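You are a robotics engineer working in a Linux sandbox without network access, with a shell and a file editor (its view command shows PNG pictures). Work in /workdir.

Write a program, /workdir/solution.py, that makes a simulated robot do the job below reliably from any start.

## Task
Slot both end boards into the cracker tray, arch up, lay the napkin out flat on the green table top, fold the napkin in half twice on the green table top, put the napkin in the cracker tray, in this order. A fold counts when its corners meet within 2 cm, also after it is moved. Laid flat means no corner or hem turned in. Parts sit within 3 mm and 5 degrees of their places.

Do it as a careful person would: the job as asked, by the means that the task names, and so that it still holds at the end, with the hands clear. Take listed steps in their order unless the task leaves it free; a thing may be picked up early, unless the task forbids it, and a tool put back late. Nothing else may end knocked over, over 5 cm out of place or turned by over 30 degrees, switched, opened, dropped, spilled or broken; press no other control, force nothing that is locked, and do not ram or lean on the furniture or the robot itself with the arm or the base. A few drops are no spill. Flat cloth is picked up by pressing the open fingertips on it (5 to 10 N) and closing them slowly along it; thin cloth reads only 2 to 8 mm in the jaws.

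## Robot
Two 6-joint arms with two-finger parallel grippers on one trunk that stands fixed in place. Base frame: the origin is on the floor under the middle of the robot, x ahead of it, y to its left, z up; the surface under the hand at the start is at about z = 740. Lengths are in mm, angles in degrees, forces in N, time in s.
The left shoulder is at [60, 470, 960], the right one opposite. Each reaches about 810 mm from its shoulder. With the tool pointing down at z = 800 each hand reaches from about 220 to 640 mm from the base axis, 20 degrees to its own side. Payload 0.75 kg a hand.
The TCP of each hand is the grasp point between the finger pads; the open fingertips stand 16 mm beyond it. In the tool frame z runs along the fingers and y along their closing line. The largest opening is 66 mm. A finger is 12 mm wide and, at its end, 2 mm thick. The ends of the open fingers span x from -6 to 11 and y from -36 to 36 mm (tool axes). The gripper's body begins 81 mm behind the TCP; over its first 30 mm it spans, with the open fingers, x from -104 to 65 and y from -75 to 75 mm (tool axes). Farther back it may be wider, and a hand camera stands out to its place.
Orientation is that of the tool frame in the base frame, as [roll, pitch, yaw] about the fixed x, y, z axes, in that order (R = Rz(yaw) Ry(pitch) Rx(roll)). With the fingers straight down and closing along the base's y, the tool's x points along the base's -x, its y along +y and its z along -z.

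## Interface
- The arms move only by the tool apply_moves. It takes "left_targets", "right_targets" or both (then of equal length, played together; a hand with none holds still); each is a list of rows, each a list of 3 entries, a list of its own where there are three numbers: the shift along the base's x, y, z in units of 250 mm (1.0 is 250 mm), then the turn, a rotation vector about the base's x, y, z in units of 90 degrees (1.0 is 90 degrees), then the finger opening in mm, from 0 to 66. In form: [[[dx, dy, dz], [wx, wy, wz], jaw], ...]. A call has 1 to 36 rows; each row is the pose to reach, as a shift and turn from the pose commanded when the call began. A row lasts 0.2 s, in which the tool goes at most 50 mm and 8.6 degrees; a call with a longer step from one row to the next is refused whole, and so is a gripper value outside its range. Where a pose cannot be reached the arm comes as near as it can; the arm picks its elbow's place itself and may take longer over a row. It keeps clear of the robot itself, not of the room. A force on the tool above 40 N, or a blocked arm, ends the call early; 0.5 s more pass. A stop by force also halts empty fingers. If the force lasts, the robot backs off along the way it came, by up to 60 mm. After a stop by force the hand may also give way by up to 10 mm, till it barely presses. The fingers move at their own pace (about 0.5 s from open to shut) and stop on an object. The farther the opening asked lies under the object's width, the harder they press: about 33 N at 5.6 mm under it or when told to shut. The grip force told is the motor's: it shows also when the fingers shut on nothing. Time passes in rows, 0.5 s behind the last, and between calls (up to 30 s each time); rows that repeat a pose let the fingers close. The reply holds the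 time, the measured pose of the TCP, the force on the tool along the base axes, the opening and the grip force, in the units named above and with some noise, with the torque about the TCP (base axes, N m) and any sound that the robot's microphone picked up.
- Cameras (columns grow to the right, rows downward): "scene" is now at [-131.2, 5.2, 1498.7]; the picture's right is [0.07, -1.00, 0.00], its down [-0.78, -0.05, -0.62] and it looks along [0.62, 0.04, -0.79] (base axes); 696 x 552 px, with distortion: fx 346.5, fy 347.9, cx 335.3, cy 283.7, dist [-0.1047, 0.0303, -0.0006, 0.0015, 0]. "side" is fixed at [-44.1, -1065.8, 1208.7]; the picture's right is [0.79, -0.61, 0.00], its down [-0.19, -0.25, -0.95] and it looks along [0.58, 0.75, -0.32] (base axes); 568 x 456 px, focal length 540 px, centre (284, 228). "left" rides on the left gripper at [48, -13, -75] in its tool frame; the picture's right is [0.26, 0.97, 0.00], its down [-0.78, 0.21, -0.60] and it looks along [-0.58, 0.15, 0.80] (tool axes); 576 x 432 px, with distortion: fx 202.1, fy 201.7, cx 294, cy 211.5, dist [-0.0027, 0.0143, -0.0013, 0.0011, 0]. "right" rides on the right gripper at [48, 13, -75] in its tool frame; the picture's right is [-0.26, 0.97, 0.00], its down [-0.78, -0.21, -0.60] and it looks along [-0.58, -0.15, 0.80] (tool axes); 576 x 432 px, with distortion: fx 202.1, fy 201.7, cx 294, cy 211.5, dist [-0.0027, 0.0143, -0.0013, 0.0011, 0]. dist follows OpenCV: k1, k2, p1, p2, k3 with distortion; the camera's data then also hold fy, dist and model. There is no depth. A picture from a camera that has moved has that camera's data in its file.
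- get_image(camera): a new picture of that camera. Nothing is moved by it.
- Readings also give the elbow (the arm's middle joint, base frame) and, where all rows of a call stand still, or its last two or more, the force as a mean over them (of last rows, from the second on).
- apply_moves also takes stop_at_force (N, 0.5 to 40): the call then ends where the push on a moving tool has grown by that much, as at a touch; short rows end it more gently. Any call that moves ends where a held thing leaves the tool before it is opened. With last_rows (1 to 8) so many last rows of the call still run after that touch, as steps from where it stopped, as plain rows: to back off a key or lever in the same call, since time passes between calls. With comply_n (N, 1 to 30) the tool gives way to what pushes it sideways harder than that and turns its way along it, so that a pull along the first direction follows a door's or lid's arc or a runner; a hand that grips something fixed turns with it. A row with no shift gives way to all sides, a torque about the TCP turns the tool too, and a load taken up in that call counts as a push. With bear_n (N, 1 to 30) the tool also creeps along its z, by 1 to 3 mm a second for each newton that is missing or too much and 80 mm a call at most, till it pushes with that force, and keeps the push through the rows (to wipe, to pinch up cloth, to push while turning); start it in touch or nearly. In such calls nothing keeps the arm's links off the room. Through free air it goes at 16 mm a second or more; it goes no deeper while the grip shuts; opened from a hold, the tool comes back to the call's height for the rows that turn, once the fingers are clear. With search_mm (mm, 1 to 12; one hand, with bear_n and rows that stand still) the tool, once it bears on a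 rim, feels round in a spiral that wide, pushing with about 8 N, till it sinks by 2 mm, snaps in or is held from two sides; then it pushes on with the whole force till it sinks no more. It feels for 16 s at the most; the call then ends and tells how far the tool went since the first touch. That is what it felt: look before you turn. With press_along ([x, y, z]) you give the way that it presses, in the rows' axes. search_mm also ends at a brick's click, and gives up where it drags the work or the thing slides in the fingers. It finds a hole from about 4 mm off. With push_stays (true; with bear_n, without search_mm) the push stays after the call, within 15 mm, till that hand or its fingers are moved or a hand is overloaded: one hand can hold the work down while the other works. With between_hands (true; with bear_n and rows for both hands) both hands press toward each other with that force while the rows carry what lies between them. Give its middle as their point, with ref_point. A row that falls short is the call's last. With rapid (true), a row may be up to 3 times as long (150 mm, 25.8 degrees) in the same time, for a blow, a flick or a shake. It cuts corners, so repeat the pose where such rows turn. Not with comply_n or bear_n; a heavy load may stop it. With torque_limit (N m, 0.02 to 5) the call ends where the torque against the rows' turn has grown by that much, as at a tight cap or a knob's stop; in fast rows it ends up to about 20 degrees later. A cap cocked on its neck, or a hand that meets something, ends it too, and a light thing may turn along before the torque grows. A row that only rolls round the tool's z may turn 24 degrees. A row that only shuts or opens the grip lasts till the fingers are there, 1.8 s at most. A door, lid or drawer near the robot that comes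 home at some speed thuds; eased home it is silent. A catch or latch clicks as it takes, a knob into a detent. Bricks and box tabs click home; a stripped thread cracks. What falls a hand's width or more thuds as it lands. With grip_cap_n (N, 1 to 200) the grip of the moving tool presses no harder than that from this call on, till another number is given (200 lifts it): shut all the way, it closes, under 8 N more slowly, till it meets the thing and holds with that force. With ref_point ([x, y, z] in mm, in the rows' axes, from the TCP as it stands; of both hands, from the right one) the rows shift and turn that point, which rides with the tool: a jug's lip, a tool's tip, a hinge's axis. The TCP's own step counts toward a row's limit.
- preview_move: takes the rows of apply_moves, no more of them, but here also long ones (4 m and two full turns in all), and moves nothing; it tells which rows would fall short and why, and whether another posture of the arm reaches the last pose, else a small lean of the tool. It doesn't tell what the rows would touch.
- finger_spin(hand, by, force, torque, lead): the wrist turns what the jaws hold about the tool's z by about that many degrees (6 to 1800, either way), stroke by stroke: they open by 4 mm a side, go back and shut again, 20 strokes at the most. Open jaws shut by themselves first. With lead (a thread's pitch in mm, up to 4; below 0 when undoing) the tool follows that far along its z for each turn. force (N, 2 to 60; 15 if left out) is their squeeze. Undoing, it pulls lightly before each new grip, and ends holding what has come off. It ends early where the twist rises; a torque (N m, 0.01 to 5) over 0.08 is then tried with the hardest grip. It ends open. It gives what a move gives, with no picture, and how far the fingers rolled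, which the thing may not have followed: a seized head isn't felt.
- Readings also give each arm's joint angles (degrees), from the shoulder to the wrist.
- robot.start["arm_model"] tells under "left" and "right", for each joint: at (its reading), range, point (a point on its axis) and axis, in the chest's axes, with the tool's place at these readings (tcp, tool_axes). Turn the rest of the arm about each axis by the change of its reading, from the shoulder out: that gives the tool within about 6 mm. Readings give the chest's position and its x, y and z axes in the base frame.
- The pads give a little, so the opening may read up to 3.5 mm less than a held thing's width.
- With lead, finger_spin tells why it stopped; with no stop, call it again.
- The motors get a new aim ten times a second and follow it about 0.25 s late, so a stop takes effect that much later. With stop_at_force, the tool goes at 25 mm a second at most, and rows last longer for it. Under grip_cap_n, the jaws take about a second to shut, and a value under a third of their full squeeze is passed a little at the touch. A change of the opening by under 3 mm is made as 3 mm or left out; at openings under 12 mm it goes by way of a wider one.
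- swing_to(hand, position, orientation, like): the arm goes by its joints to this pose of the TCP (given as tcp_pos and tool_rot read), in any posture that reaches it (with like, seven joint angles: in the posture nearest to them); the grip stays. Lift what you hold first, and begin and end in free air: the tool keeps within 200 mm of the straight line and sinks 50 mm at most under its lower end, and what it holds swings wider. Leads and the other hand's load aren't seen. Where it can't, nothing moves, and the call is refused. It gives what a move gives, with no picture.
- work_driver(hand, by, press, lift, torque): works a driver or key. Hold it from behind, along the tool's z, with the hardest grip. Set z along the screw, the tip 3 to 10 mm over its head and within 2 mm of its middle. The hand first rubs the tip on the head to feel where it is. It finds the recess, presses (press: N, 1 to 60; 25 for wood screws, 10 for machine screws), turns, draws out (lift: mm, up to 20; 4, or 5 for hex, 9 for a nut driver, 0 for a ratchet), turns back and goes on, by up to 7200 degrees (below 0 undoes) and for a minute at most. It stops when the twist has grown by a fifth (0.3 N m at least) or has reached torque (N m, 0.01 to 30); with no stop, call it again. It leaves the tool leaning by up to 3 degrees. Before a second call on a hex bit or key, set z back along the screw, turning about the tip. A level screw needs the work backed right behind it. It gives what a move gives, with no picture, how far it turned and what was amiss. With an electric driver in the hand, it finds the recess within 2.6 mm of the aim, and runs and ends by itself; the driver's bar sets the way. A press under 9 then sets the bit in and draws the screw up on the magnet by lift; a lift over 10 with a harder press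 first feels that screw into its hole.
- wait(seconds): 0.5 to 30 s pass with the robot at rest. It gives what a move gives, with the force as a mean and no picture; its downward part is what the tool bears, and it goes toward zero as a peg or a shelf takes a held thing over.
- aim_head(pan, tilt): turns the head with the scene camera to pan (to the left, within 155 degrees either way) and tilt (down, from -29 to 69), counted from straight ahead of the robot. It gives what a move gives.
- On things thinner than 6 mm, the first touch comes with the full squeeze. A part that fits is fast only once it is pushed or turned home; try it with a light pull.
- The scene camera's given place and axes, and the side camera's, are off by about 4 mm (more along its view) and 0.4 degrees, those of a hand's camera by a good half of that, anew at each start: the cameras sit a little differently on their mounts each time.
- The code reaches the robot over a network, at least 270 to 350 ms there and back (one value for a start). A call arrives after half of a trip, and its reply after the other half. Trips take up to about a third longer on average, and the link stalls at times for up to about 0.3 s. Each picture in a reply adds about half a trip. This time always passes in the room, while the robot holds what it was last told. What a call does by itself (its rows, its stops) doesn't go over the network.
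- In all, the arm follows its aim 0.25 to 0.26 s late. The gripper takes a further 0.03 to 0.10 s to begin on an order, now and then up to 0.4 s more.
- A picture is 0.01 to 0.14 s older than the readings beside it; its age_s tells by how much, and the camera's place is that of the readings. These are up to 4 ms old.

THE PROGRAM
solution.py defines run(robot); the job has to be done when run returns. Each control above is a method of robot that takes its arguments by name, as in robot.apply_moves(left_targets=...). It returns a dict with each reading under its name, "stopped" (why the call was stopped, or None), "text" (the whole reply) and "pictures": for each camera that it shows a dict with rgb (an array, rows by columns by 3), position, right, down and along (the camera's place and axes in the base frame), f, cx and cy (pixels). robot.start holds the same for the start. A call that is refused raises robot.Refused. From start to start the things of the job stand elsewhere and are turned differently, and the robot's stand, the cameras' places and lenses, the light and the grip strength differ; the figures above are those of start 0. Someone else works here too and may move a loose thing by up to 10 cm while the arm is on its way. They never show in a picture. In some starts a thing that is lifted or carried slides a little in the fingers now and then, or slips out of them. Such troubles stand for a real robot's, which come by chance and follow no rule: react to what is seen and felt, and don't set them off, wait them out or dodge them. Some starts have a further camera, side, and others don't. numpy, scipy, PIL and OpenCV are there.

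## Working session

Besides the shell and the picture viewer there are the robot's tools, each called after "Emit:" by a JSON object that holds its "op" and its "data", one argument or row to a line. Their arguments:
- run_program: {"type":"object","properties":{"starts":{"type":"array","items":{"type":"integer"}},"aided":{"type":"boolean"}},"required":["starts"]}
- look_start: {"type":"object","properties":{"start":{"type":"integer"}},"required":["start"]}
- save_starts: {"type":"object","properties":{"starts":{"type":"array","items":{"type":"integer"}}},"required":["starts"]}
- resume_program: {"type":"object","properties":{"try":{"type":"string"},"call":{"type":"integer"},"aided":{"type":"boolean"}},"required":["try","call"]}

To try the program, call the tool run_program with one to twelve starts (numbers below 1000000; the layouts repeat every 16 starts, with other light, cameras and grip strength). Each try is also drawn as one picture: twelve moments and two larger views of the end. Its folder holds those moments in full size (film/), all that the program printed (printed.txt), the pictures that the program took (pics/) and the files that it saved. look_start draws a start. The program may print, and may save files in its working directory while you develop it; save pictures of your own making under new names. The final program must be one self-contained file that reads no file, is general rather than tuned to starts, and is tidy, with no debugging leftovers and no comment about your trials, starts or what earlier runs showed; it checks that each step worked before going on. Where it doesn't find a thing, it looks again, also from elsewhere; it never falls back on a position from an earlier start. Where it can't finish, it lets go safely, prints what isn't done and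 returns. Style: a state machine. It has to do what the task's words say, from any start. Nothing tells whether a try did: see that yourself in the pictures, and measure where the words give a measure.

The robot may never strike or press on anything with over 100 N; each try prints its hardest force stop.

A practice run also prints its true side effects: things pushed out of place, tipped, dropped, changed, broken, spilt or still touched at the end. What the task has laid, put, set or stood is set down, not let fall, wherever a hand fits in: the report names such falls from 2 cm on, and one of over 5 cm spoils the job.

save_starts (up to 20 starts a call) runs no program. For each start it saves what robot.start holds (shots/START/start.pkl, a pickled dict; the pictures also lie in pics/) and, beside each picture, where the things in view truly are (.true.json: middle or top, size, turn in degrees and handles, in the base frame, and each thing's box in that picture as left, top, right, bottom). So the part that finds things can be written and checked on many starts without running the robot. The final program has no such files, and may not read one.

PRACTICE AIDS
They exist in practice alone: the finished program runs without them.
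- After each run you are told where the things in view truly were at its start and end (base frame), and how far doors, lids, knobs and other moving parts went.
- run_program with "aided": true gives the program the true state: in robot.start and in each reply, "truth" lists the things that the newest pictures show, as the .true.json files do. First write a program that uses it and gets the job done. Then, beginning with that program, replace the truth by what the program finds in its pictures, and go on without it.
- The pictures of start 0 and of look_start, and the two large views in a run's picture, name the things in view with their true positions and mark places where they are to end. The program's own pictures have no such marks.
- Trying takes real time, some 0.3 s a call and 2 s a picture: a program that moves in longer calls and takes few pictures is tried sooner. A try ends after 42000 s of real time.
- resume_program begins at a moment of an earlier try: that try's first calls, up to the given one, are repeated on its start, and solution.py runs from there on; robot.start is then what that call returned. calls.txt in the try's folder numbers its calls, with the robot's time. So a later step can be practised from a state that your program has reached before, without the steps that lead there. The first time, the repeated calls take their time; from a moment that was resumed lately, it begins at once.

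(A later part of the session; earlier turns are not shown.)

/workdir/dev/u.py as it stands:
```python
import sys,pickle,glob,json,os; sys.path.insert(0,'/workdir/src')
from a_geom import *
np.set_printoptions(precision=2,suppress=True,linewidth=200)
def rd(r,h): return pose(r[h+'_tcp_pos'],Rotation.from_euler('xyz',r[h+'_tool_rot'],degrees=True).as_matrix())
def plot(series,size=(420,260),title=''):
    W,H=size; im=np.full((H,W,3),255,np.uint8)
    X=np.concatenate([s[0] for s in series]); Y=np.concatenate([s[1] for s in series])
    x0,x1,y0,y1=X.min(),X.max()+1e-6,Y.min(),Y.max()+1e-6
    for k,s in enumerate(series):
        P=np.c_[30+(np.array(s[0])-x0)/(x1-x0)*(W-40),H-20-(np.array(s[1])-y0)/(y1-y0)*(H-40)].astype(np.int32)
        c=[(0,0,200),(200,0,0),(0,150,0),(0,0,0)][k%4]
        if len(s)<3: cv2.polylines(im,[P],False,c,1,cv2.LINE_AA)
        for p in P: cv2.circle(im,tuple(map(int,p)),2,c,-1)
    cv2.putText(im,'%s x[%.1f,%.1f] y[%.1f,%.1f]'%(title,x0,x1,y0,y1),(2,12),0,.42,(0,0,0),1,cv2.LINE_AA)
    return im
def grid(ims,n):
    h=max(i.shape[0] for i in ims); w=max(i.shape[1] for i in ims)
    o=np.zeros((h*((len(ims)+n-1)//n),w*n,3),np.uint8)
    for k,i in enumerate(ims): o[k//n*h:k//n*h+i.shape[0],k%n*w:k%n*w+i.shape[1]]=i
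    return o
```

Emit:
{"op": "run_program", "data": {
  "starts": [132,133,134,135,136,137,138,139,140,141,142,143],
  "aided": false
}}

```text
start 132: the program ran to its end; ended at 963 s after 379 calls; force stops 0; side effects: none; picture: runs/097_start132/film.png
truly, at the start (base frame, mm): cracker tray middle [351.0, -256.0, 761.0], turned -87.0 degrees; end board middle [565.0, -134.0, 775.0], turned -111.0 degrees; end board middle [606.0, -149.0, 775.0], turned -111.0 degrees; napkin middle [397.0, 352.0, 759.0], its own corners [[378.0, 427.0, 741.0], [302.0, 354.0, 741.0], [480.0, 277.0, 741.0], [510.0, 408.0, 741.0]], 26% lying open; green table top top [545.0, 90.0, 740.0], turned -90.0 degrees; cracker tray top [351.0, -256.0, 748.0], turned -87.0 degrees; pineapple pulp bundle middle [315.0, -690.0, 763.0], turned -90.0 degrees; small saucer middle [315.0, -690.0, 748.0], turned -90.0 degrees; wooden piston middle [350.0, -585.0, 763.0], turned -90.0 degrees; perforated sleeve middle [485.0, -615.0, 775.0], turned -90.0 degrees; juice glass middle [295.0, -805.0, 765.0], turned -90.0 degrees; juice pan middle [469.0, -765.0, 753.0], turned -90.0 degrees; press frame middle [422.0, -990.0, 858.0], turned -90.0 degrees
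truly, at the end (base frame, mm): cracker tray middle [349.0, -258.0, 761.0], turned -87.0 degrees; end board middle [234.0, -264.0, 777.0], turned -87.0 degrees; end board middle [465.0, -250.0, 777.0], turned -87.0 degrees; napkin middle [342.0, -273.0, 751.0], its own corners [[419.0, -189.0, 751.0], [411.0, -192.0, 754.0], [413.0, -178.0, 751.0], [413.0, -178.0, 752.0]], 25% lying open; green table top top [545.0, 90.0, 740.0], turned -90.0 degrees; cracker tray top [349.0, -258.0, 748.0], turned -87.0 degrees; wooden piston middle [350.0, -585.0, 763.0], turned -90.0 degrees; pineapple pulp bundle middle [315.0, -690.0, 763.0], turned -90.0 degrees; small saucer middle [315.0, -690.0, 748.0], turned -90.0 degrees; perforated sleeve middle [485.0, -615.0, 775.0], turned -90.0 degrees; juice glass middle [295.0, -805.0, 765.0], turned -90.0 degrees
orient; fetch board; seat board; fetch board; seat board; setback: Setback('the right arm did not arrive')
count boards; find board; seat board; spread; drag; spread; hang; spread; hang; spread; hang; spread; hang; spread; shove; draw back; spread; turn; spread; hang; spread; hang; spread; hang; spread; shove; draw back; spread; fold; check fold; aim; check fold; aim; check fold; aim; check fold; aim; check fold; gather; check fold; iron; check fold; iron; check fold; gather; check fold; stow; inspect; tidy; The job is done.

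start 133: the program ran to its end; ended at 1241 s after 481 calls; force stops 0; side effects: none; picture: runs/097_start133/film.png
truly, at the start (base frame, mm): cracker tray middle [412.0, -325.0, 761.0], turned -97.0 degrees; end board middle [634.0, -233.0, 775.0], turned -101.0 degrees; end board middle [677.0, -242.0, 775.0], turned -101.0 degrees; napkin middle [461.0, 363.0, 758.0], its own corners [[439.0, 423.0, 741.0], [358.0, 369.0, 744.0], [551.0, 301.0, 741.0], [537.0, 446.0, 741.0]], 24% lying open; green table top top [595.0, 40.0, 740.0], turned -90.0 degrees; cracker tray top [412.0, -325.0, 748.0], turned -97.0 degrees; pineapple pulp bundle middle [365.0, -740.0, 763.0], turned -90.0 degrees; small saucer middle [365.0, -740.0, 748.0], turned -90.0 degrees; wooden piston middle [400.0, -635.0, 763.0], turned -90.0 degrees; juice glass middle [345.0, -855.0, 765.0], turned -90.0 degrees; perforated sleeve middle [535.0, -665.0, 775.0], turned -90.0 degrees; juice pan middle [519.0, -815.0, 753.0], turned -90.0 degrees; press frame middle [472.0, -1040.0, 858.0], turned -90.0 degrees
truly, at the end (base frame, mm): cracker tray middle [414.0, -323.0, 761.0], turned -97.0 degrees; end board middle [299.0, -310.0, 777.0], turned -97.0 degrees; end board middle [529.0, -335.0, 777.0], turned -97.0 degrees; napkin middle [430.0, -338.0, 753.0], its own corners [[354.0, -251.0, 752.0], [398.0, -264.0, 754.0], [362.0, -242.0, 749.0], [361.0, -244.0, 749.0]], 24% lying open; green table top top [595.0, 40.0, 740.0], turned -90.0 degrees; cracker tray top [414.0, -323.0, 748.0], turned -97.0 degrees; wooden piston middle [400.0, -635.0, 763.0], turned -90.0 degrees; pineapple pulp bundle middle [365.0, -740.0, 763.0], turned -90.0 degrees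; small saucer middle [365.0, -740.0, 748.0], turned -90.0 degrees; perforated sleeve middle [535.0, -665.0, 775.0], turned -90.0 degrees
orient; fetch board; seat board; fetch board; seat board; spread; drag; spread; hang; spread; turn; spread; shove; draw back; spread; smooth; spread; turn bias; spread; shove; draw back; spread; fold; check fold; aim; check fold; aim; check fold; aim; check fold; gather; The napkin's corners do not meet; laying it out again.
spread; peel; spread; drag; spread; hang; spread; hang; setback: Setback('there is no room to lay the napkin out')
set down; spread; peel; spread; drag; spread; hang; spread; hang; spread; hang; spread; shove; draw back; spread; turn; spread; shove; draw back; spread; turn bias; spread; fold; check fold; aim; check fold; aim; check fold; aim; check fold; gather; check fold; iron; check fold; iron; check fold; gather; check fold; stow; inspect; tidy; The job is done.

start 134: the program ran to its end; ended at 715 s after 303 calls; force stops 0; side effects: none; picture: runs/097_start134/film.png
truly, at the start (base frame, mm): cracker tray middle [352.0, -332.0, 761.0], turned -84.0 degrees; end board middle [595.0, -253.0, 775.0], turned -81.0 degrees; end board middle [638.0, -246.0, 775.0], turned -81.0 degrees; napkin middle [344.0, 309.0, 760.0], its own corners [[311.0, 363.0, 741.0], [246.0, 282.0, 742.0], [453.0, 275.0, 741.0], [368.0, 401.0, 743.0]], 25% lying open; green table top top [545.0, 90.0, 740.0], turned -90.0 degrees; cracker tray top [352.0, -332.0, 748.0], turned -84.0 degrees; pineapple pulp bundle middle [315.0, -690.0, 763.0], turned -90.0 degrees; small saucer middle [315.0, -690.0, 748.0], turned -90.0 degrees; juice glass middle [295.0, -805.0, 765.0], turned -90.0 degrees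; wooden piston middle [350.0, -585.0, 763.0], turned -90.0 degrees; perforated sleeve middle [485.0, -615.0, 775.0], turned -90.0 degrees; juice pan middle [469.0, -765.0, 753.0], turned -90.0 degrees; press frame middle [422.0, -990.0, 858.0], turned -90.0 degrees
truly, at the end (base frame, mm): cracker tray middle [349.0, -332.0, 761.0], turned -85.0 degrees; end board middle [234.0, -342.0, 777.0], turned -85.0 degrees; end board middle [465.0, -320.0, 777.0], turned -85.0 degrees; napkin middle [335.0, -342.0, 751.0], its own corners [[399.0, -244.0, 749.0], [405.0, -251.0, 752.0], [402.0, -251.0, 758.0], [394.0, -244.0, 749.0]], 26% lying open; green table top top [545.0, 90.0, 740.0], turned -90.0 degrees; cracker tray top [349.0, -332.0, 748.0], turned -85.0 degrees; wooden piston middle [350.0, -585.0, 763.0], turned -90.0 degrees; pineapple pulp bundle middle [315.0, -690.0, 763.0], turned -90.0 degrees; small saucer middle [315.0, -690.0, 748.0], turned -90.0 degrees; perforated sleeve middle [485.0, -615.0, 775.0], turned -90.0 degrees; juice glass middle [295.0, -805.0, 765.0], turned -90.0 degrees
orient; fetch board; seat board; setback: Setback('the board did not go into its slot')
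count boards; seat board; fetch board; seat board; spread; drag; spread; hang; spread; hang; spread; turn; spread; shove; draw back; spread; turn bias; spread; shove; draw back; spread; fold; check fold; aim; check fold; aim; check fold; aim; check fold; gather; check fold; iron; check fold; iron; check fold; gather; check fold; stow; inspect; tidy; The job is done.

start 135: the program ran to its end; ended at 595 s after 246 calls; force stops 0; side effects: none; picture: runs/097_start135/film.png
truly, at the start (base frame, mm): cracker tray middle [462.0, -347.0, 761.0], turned 92.0 degrees; end board middle [663.0, -233.0, 775.0], turned -81.0 degrees; end board middle [706.0, -226.0, 775.0], turned -81.0 degrees; napkin middle [449.0, 323.0, 758.0], its own corners [[412.0, 355.0, 741.0], [344.0, 309.0, 742.0], [527.0, 256.0, 741.0], [544.0, 413.0, 741.0]], 28% lying open; green table top top [645.0, 40.0, 740.0], turned -90.0 degrees; cracker tray top [462.0, -347.0, 748.0], turned 92.0 degrees; pineapple pulp bundle middle [415.0, -740.0, 763.0], turned -90.0 degrees; small saucer middle [415.0, -740.0, 748.0], turned -90.0 degrees; juice glass middle [395.0, -855.0, 765.0], turned -90.0 degrees; wooden piston middle [450.0, -635.0, 763.0], turned -90.0 degrees; perforated sleeve middle [585.0, -665.0, 775.0], turned -90.0 degrees; juice pan middle [569.0, -815.0, 753.0], turned -90.0 degrees; press frame middle [522.0, -1040.0, 858.0], turned -90.0 degrees
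truly, at the end (base frame, mm): cracker tray middle [463.0, -346.0, 761.0], turned 92.0 degrees; end board middle [348.0, -349.0, 777.0], turned -88.0 degrees; end board middle [580.0, -341.0, 777.0], turned -88.0 degrees; napkin middle [452.0, -361.0, 751.0], its own corners [[530.0, -274.0, 753.0], [521.0, -277.0, 758.0], [529.0, -272.0, 751.0], [527.0, -272.0, 752.0]], 25% lying open; green table top top [645.0, 40.0, 740.0], turned -90.0 degrees; cracker tray top [463.0, -346.0, 748.0], turned 92.0 degrees; wooden piston middle [450.0, -635.0, 763.0], turned -90.0 degrees; pineapple pulp bundle middle [415.0, -740.0, 763.0], turned -90.0 degrees; small saucer middle [415.0, -740.0, 748.0], turned -90.0 degrees
orient; fetch board; seat board; fetch board; seat board; spread; drag; spread; hang; spread; hang; spread; shove; draw back; spread; fold; check fold; aim; check fold; aim; check fold; aim; check fold; gather; check fold; iron; check fold; iron; check fold; gather; check fold; stow; inspect; tidy; The job is done.

start 136: the program ran to its end; ended at 704 s after 291 calls; force stops 0; side effects: none; picture: runs/097_start136/film.png
truly, at the start (base frame, mm): cracker tray middle [374.0, -252.0, 761.0], turned -87.0 degrees; end board middle [619.0, -223.0, 775.0], turned -91.0 degrees; end board middle [663.0, -223.0, 775.0], turned -91.0 degrees; napkin middle [382.0, 425.0, 758.0], its own corners [[342.0, 457.0, 741.0], [292.0, 379.0, 748.0], [485.0, 420.0, 741.0], [444.0, 556.0, 741.0]], 27% lying open; green table top top [545.0, 90.0, 740.0], turned -90.0 degrees; cracker tray top [374.0, -252.0, 748.0], turned -87.0 degrees; pineapple pulp bundle middle [315.0, -690.0, 763.0], turned -90.0 degrees; small saucer middle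 [315.0, -690.0, 748.0], turned -90.0 degrees; juice glass middle [295.0, -805.0, 765.0], turned -90.0 degrees; wooden piston middle [350.0, -585.0, 763.0], turned -90.0 degrees; perforated sleeve middle [485.0, -615.0, 775.0], turned -90.0 degrees; juice pan middle [469.0, -765.0, 753.0], turned -90.0 degrees; press frame middle [422.0, -990.0, 858.0], turned -90.0 degrees
truly, at the end (base frame, mm): cracker tray middle [373.0, -249.0, 761.0], turned -87.0 degrees; end board middle [258.0, -254.0, 777.0], turned -87.0 degrees; end board middle [489.0, -243.0, 777.0], turned -87.0 degrees; napkin middle [364.0, -265.0, 751.0], its own corners [[448.0, -181.0, 749.0], [439.0, -179.0, 750.0], [436.0, -179.0, 751.0], [443.0, -179.0, 749.0]], 24% lying open; green table top top [545.0, 90.0, 740.0], turned -90.0 degrees; cracker tray top [373.0, -249.0, 748.0], turned -87.0 degrees; wooden piston middle [350.0, -585.0, 763.0], turned -90.0 degrees; pineapple pulp bundle middle [315.0, -690.0, 763.0], turned -90.0 degrees; small saucer middle [315.0, -690.0, 748.0], turned -90.0 degrees; perforated sleeve middle [485.0, -615.0, 775.0], turned -90.0 degrees; juice glass middle [295.0, -805.0, 765.0], turned -90.0 degrees
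orient; fetch board; seat board; fetch board; seat board; spread; drag; spread; hang; spread; turn; spread; shove; draw back; spread; turn bias; spread; shove; draw back; spread; fold; check fold; aim; check fold; aim; check fold; aim; check fold; gather; check fold; iron; check fold; aim; check fold; iron; check fold; aim; check fold; gather; check fold; stow; inspect; tidy; The job is done.

start 137: the program ran to its end; ended at 642 s after 269 calls; force stops 0; side effects: none; picture: runs/097_start137/film.png
truly, at the start (base frame, mm): cracker tray middle [362.0, -301.0, 761.0], turned -89.0 degrees; end board middle [583.0, -216.0, 775.0], turned -77.0 degrees; end board middle [626.0, -206.0, 775.0], turned -77.0 degrees; napkin middle [403.0, 327.0, 756.0], its own corners [[345.0, 357.0, 740.0], [303.0, 263.0, 741.0], [500.0, 318.0, 741.0], [441.0, 462.0, 741.0]], 33% lying open; green table top top [545.0, 40.0, 740.0], turned -90.0 degrees; cracker tray top [362.0, -301.0, 748.0], turned -89.0 degrees; pineapple pulp bundle middle [315.0, -740.0, 763.0], turned -90.0 degrees; small saucer middle [315.0, -740.0, 748.0], turned -90.0 degrees; wooden piston middle [350.0, -635.0, 763.0], turned -90.0 degrees; juice glass middle [295.0, -855.0, 765.0], turned -90.0 degrees; perforated sleeve middle [485.0, -665.0, 775.0], turned -90.0 degrees; juice pan middle [469.0, -815.0, 753.0], turned -90.0 degrees; press frame middle [422.0, -1040.0, 858.0], turned -90.0 degrees
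truly, at the end (base frame, mm): cracker tray middle [359.0, -302.0, 761.0], turned -89.0 degrees; end board middle [243.0, -303.0, 777.0], turned -89.0 degrees; end board middle [475.0, -300.0, 777.0], turned -89.0 degrees; napkin middle [346.0, -322.0, 751.0], its own corners [[426.0, -236.0, 750.0], [427.0, -240.0, 750.0], [420.0, -241.0, 751.0], [424.0, -236.0, 749.0]], 25% lying open; green table top top [545.0, 40.0, 740.0], turned -90.0 degrees; cracker tray top [359.0, -302.0, 748.0], turned -89.0 degrees; wooden piston middle [350.0, -635.0, 763.0], turned -90.0 degrees; pineapple pulp bundle middle [315.0, -740.0, 763.0], turned -90.0 degrees; perforated sleeve middle [485.0, -665.0, 775.0], turned -90.0 degrees; small saucer middle [315.0, -740.0, 748.0], turned -90.0 degrees
orient; fetch board; seat board; fetch board; seat board; spread; drag; spread; hang; spread; turn; spread; shove; draw back; spread; turn; spread; shove; draw back; spread; fold; check fold; aim; check fold; aim; check fold; aim; check fold; gather; check fold; iron; check fold; iron; check fold; gather; check fold; stow; inspect; tidy; The job is done.

start 138: the program ran to its end; ended at 622 s after 271 calls; force stops 0; side effects: none; picture: runs/097_start138/film.png
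truly, at the start (base frame, mm): cracker tray middle [358.0, -330.0, 761.0], turned -94.0 degrees; end board middle [549.0, -142.0, 775.0], turned -101.0 degrees; end board middle [592.0, -151.0, 775.0], turned -101.0 degrees; napkin middle [368.0, 307.0, 759.0], its own corners [[337.0, 347.0, 741.0], [260.0, 296.0, 741.0], [458.0, 227.0, 741.0], [481.0, 399.0, 762.0]], 30% lying open; green table top top [545.0, 40.0, 740.0], turned -90.0 degrees; cracker tray top [358.0, -330.0, 748.0], turned -94.0 degrees; board rack middle [570.0, -147.0, 749.0], turned -101.0 degrees
truly, at the end (base frame, mm): cracker tray middle [360.0, -330.0, 761.0], turned -93.0 degrees; end board middle [243.0, -324.0, 777.0], turned -93.0 degrees; end board middle [475.0, -337.0, 777.0], turned -93.0 degrees; napkin middle [373.0, -347.0, 751.0], its own corners [[299.0, -255.0, 750.0], [301.0, -257.0, 751.0], [298.0, -264.0, 751.0], [299.0, -256.0, 749.0]], 25% lying open; green table top top [545.0, 40.0, 740.0], turned -90.0 degrees; cracker tray top [360.0, -330.0, 748.0], turned -93.0 degrees; wooden piston middle [350.0, -635.0, 763.0], turned -90.0 degrees; pineapple pulp bundle middle [315.0, -740.0, 763.0], turned -90.0 degrees; perforated sleeve middle [485.0, -665.0, 775.0], turned -90.0 degrees; small saucer middle [315.0, -740.0, 748.0], turned -90.0 degrees
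orient; fetch board; seat board; setback: Setback('the board did not go into its slot')
count boards; seat board; fetch board; seat board; spread; drag; spread; hang; spread; turn; spread; shove; draw back; spread; turn bias; spread; shove; draw back; spread; fold; check fold; aim; check fold; aim; check fold; aim; check fold; gather; check fold; iron; check fold; iron; check fold; gather; check fold; stow; inspect; tidy; The job is done.

start 139: the program ran to its end; ended at 622 s after 260 calls; force stops 0; side effects: none; picture: runs/097_start139/film.png
truly, at the start (base frame, mm): cracker tray middle [401.0, -270.0, 761.0], turned -93.0 degrees; end board middle [621.0, -233.0, 775.0], turned -120.0 degrees; end board middle [659.0, -255.0, 775.0], turned -120.0 degrees; napkin middle [452.0, 397.0, 756.0], its own corners [[399.0, 450.0, 740.0], [339.0, 370.0, 744.0], [544.0, 354.0, 741.0], [484.0, 511.0, 741.0]], 33% lying open; green table top top [595.0, 90.0, 740.0], turned -90.0 degrees; cracker tray top [401.0, -270.0, 748.0], turned -93.0 degrees; pineapple pulp bundle middle [365.0, -690.0, 763.0], turned -90.0 degrees; small saucer middle [365.0, -690.0, 748.0], turned -90.0 degrees; juice glass middle [345.0, -805.0, 765.0], turned -90.0 degrees; wooden piston middle [400.0, -585.0, 763.0], turned -90.0 degrees; perforated sleeve middle [535.0, -615.0, 775.0], turned -90.0 degrees; juice pan middle [519.0, -765.0, 753.0], turned -90.0 degrees; press frame middle [472.0, -990.0, 858.0], turned -90.0 degrees
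truly, at the end (base frame, mm): cracker tray middle [399.0, -269.0, 761.0], turned -94.0 degrees; end board middle [284.0, -261.0, 777.0], turned -94.0 degrees; end board middle [515.0, -276.0, 777.0], turned -94.0 degrees; napkin middle [386.0, -279.0, 751.0], its own corners [[460.0, -185.0, 749.0], [465.0, -197.0, 751.0], [462.0, -196.0, 753.0], [459.0, -184.0, 749.0]], 26% lying open; green table top top [595.0, 90.0, 740.0], turned -90.0 degrees; cracker tray top [399.0, -269.0, 748.0], turned -94.0 degrees; wooden piston middle [400.0, -585.0, 763.0], turned -90.0 degrees; pineapple pulp bundle middle [365.0, -690.0, 763.0], turned -90.0 degrees; small saucer middle [365.0, -690.0, 748.0], turned -90.0 degrees; perforated sleeve middle [535.0, -615.0, 775.0], turned -90.0 degrees; juice glass middle [345.0, -805.0, 765.0], turned -90.0 degrees
orient; fetch board; seat board; fetch board; seat board; spread; drag; spread; hang; spread; turn; spread; shove; draw back; spread; turn bias; spread; shove; draw back; spread; fold; check fold; aim; check fold; aim; check fold; aim; check fold; gather; check fold; iron; check fold; iron; check fold; gather; check fold; stow; inspect; tidy; The job is done.

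start 140: the program ran to its end; ended at 670 s after 278 calls; force stops 0; side effects: none; picture: runs/097_start140/film.png
truly, at the start (base frame, mm): cracker tray middle [409.0, -300.0, 761.0], turned -98.0 degrees; end board middle [644.0, -271.0, 775.0], turned -124.0 degrees; end board middle [681.0, -296.0, 775.0], turned -124.0 degrees; napkin middle [437.0, 291.0, 757.0], its own corners [[389.0, 340.0, 740.0], [327.0, 268.0, 742.0], [538.0, 235.0, 741.0], [494.0, 418.0, 741.0]], 33% lying open; green table top top [595.0, 40.0, 740.0], turned -90.0 degrees; cracker tray top [409.0, -300.0, 748.0], turned -98.0 degrees; pineapple pulp bundle middle [365.0, -740.0, 763.0], turned -90.0 degrees; small saucer middle [365.0, -740.0, 748.0], turned -90.0 degrees; juice glass middle [345.0, -855.0, 765.0], turned -90.0 degrees; wooden piston middle [400.0, -635.0, 763.0], turned -90.0 degrees; perforated sleeve middle [535.0, -665.0, 775.0], turned -90.0 degrees; juice pan middle [519.0, -815.0, 753.0], turned -90.0 degrees; leaflet middle [761.0, 108.0, 873.0], turned -102.0 degrees; press frame middle [472.0, -1040.0, 858.0], turned -90.0 degrees
truly, at the end (base frame, mm): cracker tray middle [414.0, -297.0, 761.0], turned -97.0 degrees; end board middle [298.0, -282.0, 777.0], turned -97.0 degrees; end board middle [529.0, -310.0, 777.0], turned -97.0 degrees; napkin middle [428.0, -305.0, 750.0], its own corners [[369.0, -204.0, 750.0], [372.0, -205.0, 751.0], [372.0, -208.0, 752.0], [368.0, -209.0, 749.0]], 25% lying open; green table top top [595.0, 40.0, 740.0], turned -90.0 degrees; cracker tray top [414.0, -297.0, 748.0], turned -97.0 degrees; wooden piston middle [400.0, -635.0, 763.0], turned -90.0 degrees; pineapple pulp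 bundle middle [365.0, -740.0, 763.0], turned -90.0 degrees; small saucer middle [365.0, -740.0, 748.0], turned -90.0 degrees; perforated sleeve middle [535.0, -665.0, 775.0], turned -90.0 degrees
orient; fetch board; seat board; fetch board; seat board; spread; drag; spread; hang; spread; turn; spread; shove; draw back; spread; turn bias; spread; shove; draw back; spread; fold; check fold; aim; check fold; aim; check fold; aim; check fold; aim; check fold; gather; check fold; iron; check fold; iron; check fold; gather; check fold; stow; inspect; tidy; The job is done.

start 141: the program ran to its end; ended at 668 s after 277 calls; force stops 0; side effects: none; picture: runs/097_start141/film.png
truly, at the start (base frame, mm): cracker tray middle [363.0, -240.0, 761.0], turned -93.0 degrees; end board middle [573.0, -130.0, 775.0], turned -118.0 degrees; end board middle [612.0, -151.0, 775.0], turned -118.0 degrees; napkin middle [368.0, 427.0, 761.0], its own corners [[323.0, 470.0, 741.0], [273.0, 386.0, 748.0], [477.0, 423.0, 741.0], [433.0, 533.0, 741.0]], 24% lying open; green table top top [545.0, 90.0, 740.0], turned -90.0 degrees; cracker tray top [363.0, -240.0, 748.0], turned -93.0 degrees; pineapple pulp bundle middle [315.0, -690.0, 763.0], turned -90.0 degrees; small saucer middle [315.0, -690.0, 748.0], turned -90.0 degrees; wooden piston middle [350.0, -585.0, 763.0], turned -90.0 degrees; perforated sleeve middle [485.0, -615.0, 775.0], turned -90.0 degrees; juice glass middle [295.0, -805.0, 765.0], turned -90.0 degrees; juice pan middle [469.0, -765.0, 753.0], turned -90.0 degrees; press frame middle [422.0, -990.0, 858.0], turned -90.0 degrees
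truly, at the end (base frame, mm): cracker tray middle [360.0, -240.0, 761.0], turned -93.0 degrees; end board middle [245.0, -233.0, 777.0], turned -93.0 degrees; end board middle [476.0, -247.0, 777.0], turned -93.0 degrees; napkin middle [351.0, -259.0, 752.0], its own corners [[444.0, -184.0, 749.0], [444.0, -192.0, 750.0], [439.0, -188.0, 753.0], [438.0, -182.0, 749.0]], 25% lying open; green table top top [545.0, 90.0, 740.0], turned -90.0 degrees; cracker tray top [360.0, -240.0, 748.0], turned -93.0 degrees; wooden piston middle [350.0, -585.0, 763.0], turned -90.0 degrees; pineapple pulp bundle middle [315.0, -690.0, 763.0], turned -90.0 degrees; small saucer middle [315.0, -690.0, 748.0], turned -90.0 degrees; perforated sleeve middle [485.0, -615.0, 775.0], turned -90.0 degrees; juice glass middle [295.0, -805.0, 765.0], turned -90.0 degrees
orient; fetch board; seat board; fetch board; seat board; spread; drag; spread; hang; spread; hang; spread; turn; spread; shove; draw back; spread; turn; spread; shove; draw back; spread; fold; check fold; aim; check fold; aim; check fold; aim; check fold; gather; check fold; iron; check fold; iron; check fold; gather; check fold; stow; inspect; tidy; The job is done.

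start 142: the program ran to its end; ended at 593 s after 245 calls; force stops 0; side effects: none; picture: runs/097_start142/film.png
truly, at the start (base frame, mm): cracker tray middle [420.0, -298.0, 761.0], turned -83.0 degrees; end board middle [648.0, -266.0, 775.0], turned -74.0 degrees; end board middle [690.0, -254.0, 775.0], turned -74.0 degrees; napkin middle [459.0, 288.0, 760.0], its own corners [[442.0, 351.0, 741.0], [354.0, 302.0, 744.0], [549.0, 203.0, 741.0], [567.0, 363.0, 741.0]], 26% lying open; green table top top [595.0, 40.0, 740.0], turned -90.0 degrees; cracker tray top [420.0, -298.0, 748.0], turned -83.0 degrees; pineapple pulp bundle middle [365.0, -740.0, 763.0], turned -90.0 degrees; small saucer middle [365.0, -740.0, 748.0], turned -90.0 degrees; wooden piston middle [400.0, -635.0, 763.0], turned -90.0 degrees; juice glass middle [345.0, -855.0, 765.0], turned -90.0 degrees; perforated sleeve middle [535.0, -665.0, 775.0], turned -90.0 degrees; juice pan middle [519.0, -815.0, 753.0], turned -90.0 degrees
truly, at the end (base frame, mm): cracker tray middle [415.0, -296.0, 761.0], turned -84.0 degrees; end board middle [300.0, -307.0, 777.0], turned -84.0 degrees; end board middle [530.0, -284.0, 777.0], turned -84.0 degrees; napkin middle [398.0, -317.0, 752.0], its own corners [[472.0, -222.0, 750.0], [477.0, -234.0, 750.0], [465.0, -234.0, 755.0], [466.0, -224.0, 749.0]], 25% lying open; green table top top [595.0, 40.0, 740.0], turned -90.0 degrees; cracker tray top [415.0, -296.0, 748.0], turned -84.0 degrees; wooden piston middle [400.0, -635.0, 763.0], turned -90.0 degrees; pineapple pulp bundle middle [365.0, -740.0, 763.0], turned -90.0 degrees; small saucer middle [365.0, -740.0, 748.0], turned -90.0 degrees; perforated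 sleeve middle [535.0, -665.0, 775.0], turned -90.0 degrees
orient; fetch board; seat board; fetch board; seat board; spread; drag; spread; hang; spread; hang; spread; turn; spread; shove; draw back; spread; fold; check fold; aim; check fold; aim; check fold; gather; check fold; iron; check fold; iron; check fold; gather; check fold; stow; inspect; tidy; The job is done.

start 143: the program ran to its end; ended at 812 s after 322 calls; force stops 0; side effects: none; picture: runs/097_start143/film.png
truly, at the start (base frame, mm): cracker tray middle [360.0, -174.0, 761.0], turned -93.0 degrees; end board middle [586.0, -141.0, 775.0], turned -76.0 degrees; end board middle [628.0, -130.0, 775.0], turned -76.0 degrees; napkin middle [422.0, 405.0, 757.0], its own corners [[385.0, 452.0, 741.0], [315.0, 373.0, 741.0], [524.0, 367.0, 741.0], [532.0, 508.0, 745.0]], 30% lying open; green table top top [545.0, 90.0, 740.0], turned -90.0 degrees; cracker tray top [360.0, -174.0, 748.0], turned -93.0 degrees; pineapple pulp bundle middle [315.0, -690.0, 763.0], turned -90.0 degrees; small saucer middle [315.0, -690.0, 748.0], turned -90.0 degrees; wooden piston middle [350.0, -585.0, 763.0], turned -90.0 degrees; perforated sleeve middle [485.0, -615.0, 775.0], turned -90.0 degrees; juice glass middle [295.0, -805.0, 765.0], turned -90.0 degrees; juice pan middle [469.0, -765.0, 753.0], turned -90.0 degrees; press frame middle [422.0, -990.0, 858.0], turned -90.0 degrees
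truly, at the end (base frame, mm): cracker tray middle [359.0, -173.0, 761.0], turned -93.0 degrees; end board middle [244.0, -166.0, 777.0], turned 87.0 degrees; end board middle [475.0, -179.0, 777.0], turned -93.0 degrees; napkin middle [351.0, -184.0, 751.0], its own corners [[431.0, -107.0, 757.0], [431.0, -107.0, 756.0], [435.0, -100.0, 754.0], [430.0, -103.0, 752.0]], 26% lying open; green table top top [545.0, 90.0, 740.0], turned -90.0 degrees; cracker tray top [359.0, -173.0, 748.0], turned -93.0 degrees; wooden piston middle [350.0, -585.0, 763.0], turned -90.0 degrees; pineapple pulp bundle middle [315.0, -690.0, 763.0], turned -90.0 degrees; small saucer middle [315.0, -690.0, 748.0], turned -90.0 degrees; perforated sleeve middle [485.0, -615.0, 775.0], turned -90.0 degrees; juice glass middle [295.0, -805.0, 765.0], turned -90.0 degrees
orient; fetch board; seat board; fetch board; seat board; spread; drag; spread; hang; spread; hang; spread; hang; spread; hang; spread; shove; draw back; spread; shove; draw back; spread; hang; spread; shove; draw back; spread; smooth; spread; fold; check fold; aim; check fold; aim; check fold; aim; check fold; gather; check fold; iron; check fold; iron; check fold; gather; check fold; stow; inspect; tidy; The job is done.
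```

```bash
cd /workdir
cmp solution.py solution_097.py; python3 - <<'E'
import numpy as np
from scipy.spatial.distance import pdist
C={132:[[419.0, -189.0, 751.0], [411.0, -192.0, 754.0], [413.0, -178.0, 751.0], [413.0, -178.0, 752.0]],
133:[[354.0, -251.0, 752.0], [398.0, -264.0, 754.0], [362.0, -242.0, 749.0], [361.0, -244.0, 749.0]],
134:[[399.0, -244.0, 749.0], [405.0, -251.0, 752.0], [402.0, -251.0, 758.0], [394.0, -244.0, 749.0]],
135:[[530.0, -274.0, 753.0], [521.0, -277.0, 758.0], [529.0, -272.0, 751.0], [527.0, -272.0, 752.0]],
136:[[448.0, -181.0, 749.0], [439.0, -179.0, 750.0], [436.0, -179.0, 751.0], [443.0, -179.0, 749.0]],
137:[[426.0, -236.0, 750.0], [427.0, -240.0, 750.0], [420.0, -241.0, 751.0], [424.0, -236.0, 749.0]],
138:[[299.0, -255.0, 750.0], [301.0, -257.0, 751.0], [298.0, -264.0, 751.0], [299.0, -256.0, 749.0]],
139:[[460.0, -185.0, 749.0], [465.0, -197.0, 751.0], [462.0, -196.0, 753.0], [459.0, -184.0, 749.0]],
140:[[369.0, -204.0, 750.0], [372.0, -205.0, 751.0], [372.0, -208.0, 752.0], [368.0, -209.0, 749.0]],
141:[[444.0, -184.0, 749.0], [444.0, -192.0, 750.0], [439.0, -188.0, 753.0], [438.0, -182.0, 749.0]],
142:[[472.0, -222.0, 750.0], [477.0, -234.0, 750.0], [465.0, -234.0, 755.0], [466.0, -224.0, 749.0]],
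143:[[431.0, -107.0, 757.0], [431.0, -107.0, 756.0], [435.0, -100.0, 754.0], [430.0, -103.0, 752.0]]}
for k,v in C.items(): print(k, pdist(v).max().round(1))
E
ls runs/097_start133 runs/097_start133/pics | head -150; cat runs/097_start132/calls.txt | sed -n 1,80p
```

```text
132 14.5
133 45.9
134 13.9
135 11.7
136 12.3
137 7.9
138 9.1
139 14.5
140 6.0
141 11.7
142 14.9
143 8.6
runs/097_start133:
calls.txt
film
film.png
pics
printed.txt
solution.py

runs/097_start133/pics:
000_left.json
000_left.png
000_right.json
000_right.png
000_scene.json
000_scene.png
000_side.json
000_side.png
004_scene.json
004_scene.png
006_right.json
006_right.png
008_left.json
008_left.png
010_right.json
010_right.png
013_right.json
013_right.png
014_left.json
014_left.png
018_right.json
018_right.png
019_left.json
019_left.png
022_scene.json
022_scene.png
023_scene.json
023_scene.png
026_right.json
026_right.png
027_scene.json
027_scene.png
041_right.json
041_right.png
042_scene.json
042_scene.png
050_right.json
050_right.png
051_scene.json
051_scene.png
056_scene.json
056_scene.png
059_right.json
059_right.png
060_scene.json
060_scene.png
071_right.json
071_right.png
072_scene.json
072_scene.png
079_right.json
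079_right.png
080_scene.json
080_scene.png
085_scene.json
085_scene.png
095_scene.json
095_scene.png
117_scene.json
117_scene.png
127_scene.json
127_scene.png
136_scene.json
136_scene.png
145_scene.json
145_scene.png
154_scene.json
154_scene.png
163_scene.json
163_scene.png
172_scene.json
172_scene.png
181_scene.json
181_scene.png
200_scene.json
200_scene.png
210_scene.json
210_scene.png
220_scene.json
220_scene.png
229_scene.json
229_scene.png
231_left.json
231_left.png
233_scene.json
233_scene.png
244_scene.json
244_scene.png
252_scene.json
252_scene.png
270_scene.json
270_scene.png
287_scene.json
287_scene.png
298_scene.json
298_scene.png
306_scene.json
306_scene.png
324_scene.json
324_scene.png
342_scene.json
342_scene.png
358_scene.json
358_scene.png
366_scene.json
366_scene.png
374_scene.json
374_scene.png
382_scene.json
382_scene.png
390_scene.json
390_scene.png
398_scene.json
398_scene.png
406_scene.json
406_scene.png
424_scene.json
424_scene.png
433_scene.json
433_scene.png
442_scene.json
442_scene.png
451_scene.json
451_scene.png
453_left.json
453_left.png
455_scene.json
455_scene.png
476_scene.json
476_scene.png
497_scene.json
497_scene.png
499_left.json
499_left.png
501_scene.json
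501_scene.png
506_right.json
506_right.png
515_scene.json
515_scene.png
520_scene.json
1 3.1 s apply_moves
2 4.6 s aim_head
3 4.9 s get_image
4 10.5 s apply_moves
5 10.9 s get_image
6 11.5 s get_image
7 16.1 s apply_moves
8 16.4 s get_image
9 20.8 s apply_moves
10 21.1 s get_image
11 21.8 s get_image
12 28.3 s apply_moves
13 28.7 s get_image
14 29.3 s get_image
15 34.9 s apply_moves
16 35.2 s get_image
17 36.1 s get_image
18 42.6 s apply_moves
19 43.0 s get_image
20 43.5 s get_image
21 45.9 s apply_moves
22 47.0 s apply_moves
23 48.0 s apply_moves
24 49.5 s apply_moves
25 50.5 s apply_moves
26 51.6 s apply_moves
27 53.0 s apply_moves
28 54.7 s apply_moves
29 56.5 s apply_moves
30 60.7 s apply_moves
31 61.1 s get_image
32 61.6 s get_image
33 63.4 s apply_moves
34 64.5 s apply_moves
35 67.1 s apply_moves
36 68.7 s apply_moves
37 70.8 s apply_moves
38 71.2 s get_image
39 71.7 s get_image
40 73.2 s apply_moves
41 74.7 s apply_moves
42 79.2 s apply_moves
43 79.5 s get_image
44 85.9 s apply_moves
45 86.2 s get_image
46 86.8 s get_image
47 88.9 s apply_moves
48 90.0 s apply_moves
49 91.0 s apply_moves
50 92.5 s apply_moves
51 94.0 s apply_moves
52 95.4 s apply_moves
53 97.2 s apply_moves
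54 97.9 s apply_moves
55 99.4 s apply_moves
56 100.8 s apply_moves
57 106.1 s apply_moves
58 106.5 s get_image
59 107.1 s get_image
60 108.0 s get_image
61 113.2 s apply_moves
62 113.6 s get_image
63 118.5 s apply_moves
64 118.8 s get_image
65 127.7 s apply_moves
66 128.0 s get_image
67 128.6 s get_image
68 130.7 s apply_moves
69 132.0 s apply_moves
70 133.0 s apply_moves
71 134.5 s apply_moves
72 135.9 s apply_moves
73 137.6 s apply_moves
74 140.8 s apply_moves
75 141.2 s get_image
76 141.8 s get_image
77 143.3 s apply_moves
78 144.4 s apply_moves
79 145.5 s apply_moves
80 148.3 s apply_moves
```

View /workdir/runs/097_start133/film.png

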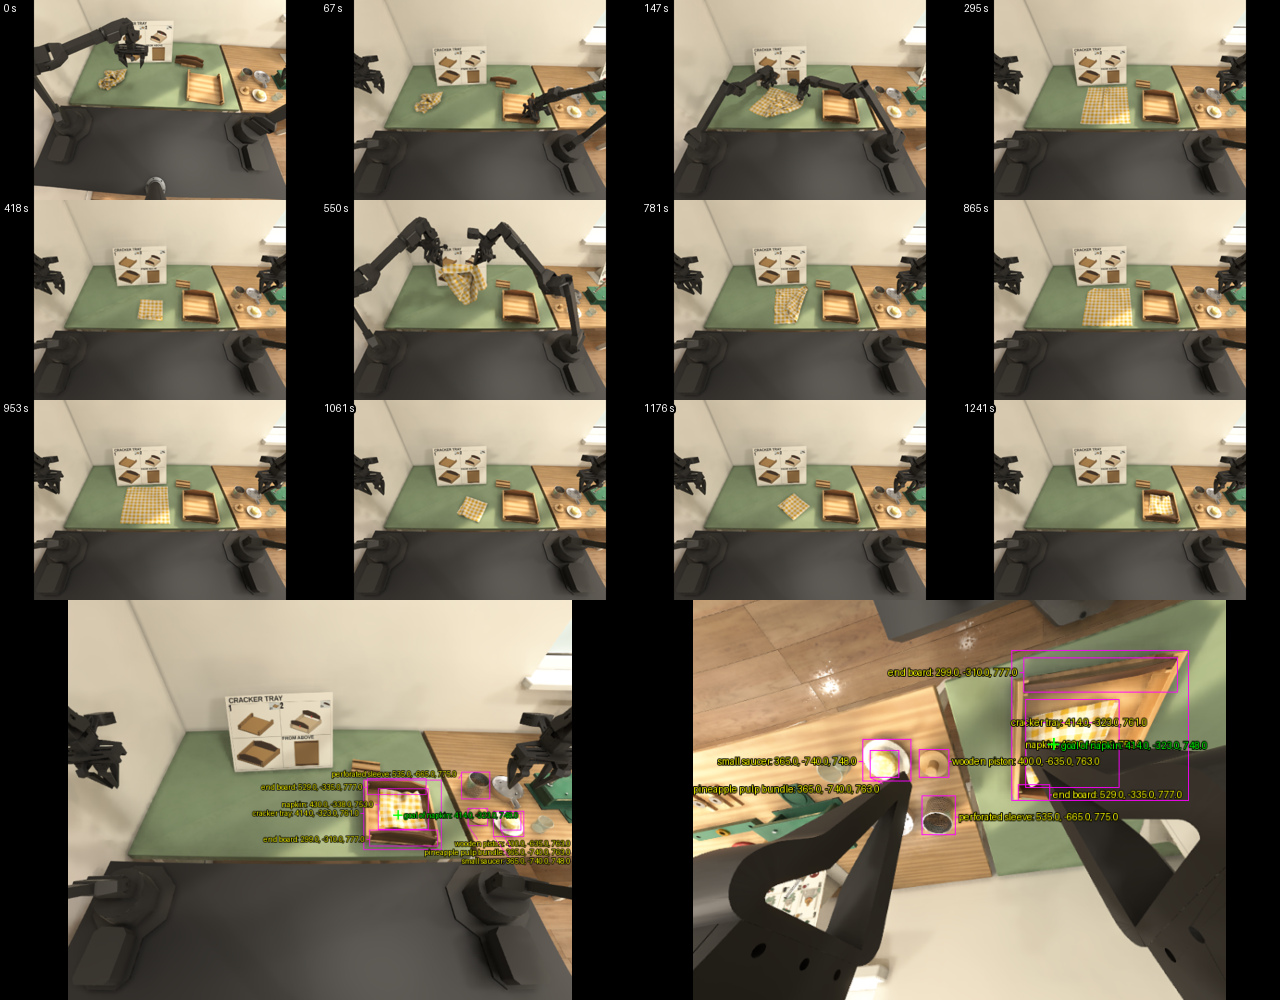

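```bash
cd /workdir && ls runs/097_start133/pics | grep png | tail -14 | tr '\n' ' '; cat dev/h8.py; cat dev/g2.py; cat dev/v.py
```

```text
424_scene.png 433_scene.png 442_scene.png 451_scene.png 453_left.png 455_scene.png 476_scene.png 497_scene.png 499_left.png 501_scene.png 506_right.png 515_scene.png 520_scene.png 522_right.png from h6 import *
def data(runs=('096',),old=True):
    S=load(runs,old)
    for s in S:
        m=s['C'][np.argsort(spatial.distance.cdist(s['C'],s['C']).sum(1))[:3]].mean(0); s['c']=np.r_[m[:2],s['c'][2]]+5*s['o']
    return S
def show(T):
    ims=[]
    for s in T:
        im=crop(s,s['shot'],res=0.4); o=s['o']; w=np.cross(UP,o)
        def px(P): q=P-s['c']; return (int((60-q@w)/.4),int((25-q@o)/.4))
        for k,P in enumerate([] if s['t'] is None else s['t']): cv2.circle(im,px(P),6 if k<2 else 3,(255,255,0),1)
        cv2.putText(im,'%d'%s['sp'],(3,30),0,0.5,(255,255,0),1); ims.append(im)
    montage(ims,5)
if __name__=='__main__':
    S=data()
    for s in S:
        t=s['t']=find_tips(s['shot'],s['c'],s['o']); w,*o=spatial.distance.pdist(t) if t is not None else [99]; s['sp']=max([w-2,*o]); s['w']=w; s['lag']=np.ptp(t@s['o']) if t is not None else 99
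    print(' '.join('%d:%d/%d/%d'%(s['true'],s['sp'],s['w'],s['lag']) for s in sorted(S,key=lambda s:s['true']) if s['true']<32))
    M=[s for s in S if s['true']>21 and s['sp']<21]; F=[s for s in S if s['true']<19 and s['sp']>21]
    print('missed',[(s['name']+s['state'][0],int(s['true']),int(s['sp'])) for s in M]); print('false',[(s['name']+s['state'][0],int(s['true']),int(s['sp'])) for s in F])
    show((F+M)[:15])
# collect all 'sight' moments of a run: rectified crop + truth -> sights_RUN.pkl
from v import *
from g1 import corners
import multiprocessing as mp
def collect(d):
    Ls=open(d+'/dev.txt').read().split('\n'); L=load_log(d); out=[]
    st=sorted(int(f.split('_')[-1][:-4]) for f in glob.glob(d+'/state_*.pkl') if os.path.getsize(f)>500)
    good=[]
    for s in st:
        try: pickle.load(open(f'{d}/state_{s}.pkl','rb')); good.append(s)
        except Exception: pass
    state=None; n=-1
    for l in Ls:
        if '=====' in l: state=l.split()[-1]; n+=state=='fold'
        if '] sight' in l:
            k=int(l.split()[0][1:]); g=Rig(Replay(L,k-1)); restore(g,f'{d}/state_{good[-1]}.pkl'); shot=None
            C=np.array([t for t in L[k][2]['truth'] if t['name']=='napkin'][0]['own_corners']); mid=np.array([t for t in L[k][2]['truth'] if t['name']=='napkin'][0]['centre'])
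            m=re.search(r'sight \[\s*(\S+)\s+(\S+)\s*\] spread (\d+)',l); c=np.array([float(m.group(1)),float(m.group(2)),TABLE_Z+2+8*(state=='tidy')])
            out.append(dict(name='%s.%d@%d'%(d.split('start')[1],n,k),dir=d,k=k,state=state,st=good[-1],C=C,c=c,o=unit((c-mid)*[1,1,0]),seen=int(m.group(3)),true=spatial.distance.pdist(C).max()))
    return out
_L={}
def shot_of(s):
    if s['dir'] not in _L: _L.clear(); _L[s['dir']]=load_log(s['dir'])
    g=Rig(Replay(_L[s['dir']],s['k']-1)); restore(g,f"{s['dir']}/state_{s['st']}.pkl"); return g.look(getattr(g,_L[s['dir']][s['k']][1]['camera']))
def crop(s,shot,res=0.4,a=(-95,25),b=60,mark=True):
    ahead,aside=np.meshgrid(np.arange(a[1],a[0],-res),np.arange(b,-b,-res),indexing='ij'); o=s['o']; w=np.cross(UP,o)
    P=s['c']+ahead[...,None]*o+aside[...,None]*w; px=shot.pixels(P.reshape(-1,3)).reshape(*ahead.shape,2).astype(np.float32)
    im=cv2.remap(shot.rgb[:,:,::-1].astype(np.uint8),px[...,0],px[...,1],cv2.INTER_CUBIC)
    if mark:
        for c in s['C']:
            q=shot.on_level(shot.pixels([c]),s['c'][2])[0]-s['c']; cv2.circle(im,(int((b-q@w)/res),int((a[1]-q@o)/res)),3,(255,0,255),-1)
        cv2.putText(im,'%s %d/%d'%(s['name'],s['seen'],s['true']),(3,14),0,0.45,(255,255,255),1)
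    return im
def montage(ims,n=5):
    ims=ims+[ims[0]*0]*(-len(ims)%n); cv2.imwrite('/workdir/v/a.png',np.vstack([np.hstack(ims[i:i+n]) for i in range(0,len(ims),n)]))
if __name__=='__main__':
    run=sys.argv[1]
    with mp.Pool(2) as p: S=sum(p.map(collect,sorted(glob.glob(f'/workdir/runs/{run}_start*'))),[])
    pickle.dump(S,open(f'sights_{run}.pkl','wb')); print(len(S))
    B=[s for s in S if s['true']-s['seen']>12]; print(len(B))
    montage([crop(s,shot_of(s)) for s in B[:20]])
from u import *
import re
for f in sorted(glob.glob('/workdir/src/[b-y]_*.py')): exec(compile(open(f).read(),f,'exec'))
def draw(shot,bodies,others=(),k=2,crop=None):
    im=cv2.resize(shot.rgb[:,:,::-1].astype(np.uint8),None,fx=k,fy=k,interpolation=cv2.INTER_CUBIC)
    for c in cv2.findContours(shot.hidden,cv2.RETR_LIST,cv2.CHAIN_APPROX_NONE)[0]: cv2.polylines(im,[c*k],True,(255,128,0),1)
    A=[]
    for b in bodies:
        e=Edges(shot,b,list(bodies)+list(others))
        if not len(e.at): continue
        e.seek_edge(1.5); A.append(e.at)
        for p,w,m in zip(e.at,e.weight/e.density,e.misses()):
            cv2.circle(im,tuple(np.round(((p+.5)*k-.5)*16).astype(int)),14,(255,255,0) if w>.3 and abs(m)<.8 else (0,0,255),-1,cv2.LINE_AA,4)
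    if crop and A:
        A=np.vstack(A); a=np.maximum((A.min(0)-crop)*k,0).astype(int); b=((A.max(0)+crop)*k).astype(int); im=im[a[1]:b[1],a[0]:b[0]]
    return im
class Fake:
    class Refused(Exception): pass
    def __init__(s,start): s.start=start
    def get_image(s,camera): return {'pictures':s.start['pictures']}
def start_rig(s): return Rig(Fake(pickle.load(open(f'/workdir/shots/{s}/start.pkl','rb'))))
def start_truth(s): return json.load(open(f'/workdir/shots/{s}/pics/000_scene.true.json'))['things']
def load_log(run):
    d=glob.glob(f'/workdir/runs/{run}*')[0] if not os.path.isdir(run) else run
    L=pickle.load(open(d+'/log.pkl','rb')); files=sorted(glob.glob(d+'/pics/*.png'))
    by={}
    for f in files: by.setdefault(os.path.basename(f)[:-4].split('_')[1],[]).append(f)
    for cam,fs in by.items():
        ents=[e[2]['pictures'][cam] for e in L if cam in (e[2].get('pictures') or {})]
        for p,f in zip(ents[::-1],fs[::-1]): p['rgb']=cv2.imread(f)[:,:,::-1].copy(); p['file']=f
    return L
class Replay:
    class Refused(Exception): pass
    def __init__(s,L,at=0):
        s.L=L; s.k=at
        s.start=[e[2] for e in L[:at+1] if 'left_tcp_pos' in e[2]][-1]; s.truth=L[at][2].get('truth')
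    def thing(s, name): return [t for t in s.truth or [] if t["name"] == name and "centre" in t]
    def __getattr__(s,name):
        def f(**k):
            s.k+=1; n,_,r,_=s.L[s.k]
            assert n==name,(s.k,n,name)
            if 'refused' in r: raise s.Refused(r['refused'])
            if r.get('truth'): s.truth=r['truth']
            return r
        return f
def restore(rig, path):
    d = pickle.load(open(path, "rb")); rig.head_error = d["head"]; rig.head_doubt=(1.0,0.12)
    for a in (rig.left, rig.right): a.offsets, a.mount, a.side, a.jaw = d["arms"][a.name]
    return d["extra"]
def shot_at(L,k,state=None,**kw):
    g=Rig(Replay(L,k-1))
    if state: restore(g,state)
    cam=L[k][1]['camera']
    return g,g.look(None if cam=='scene' else getattr(g,cam),**kw)
```

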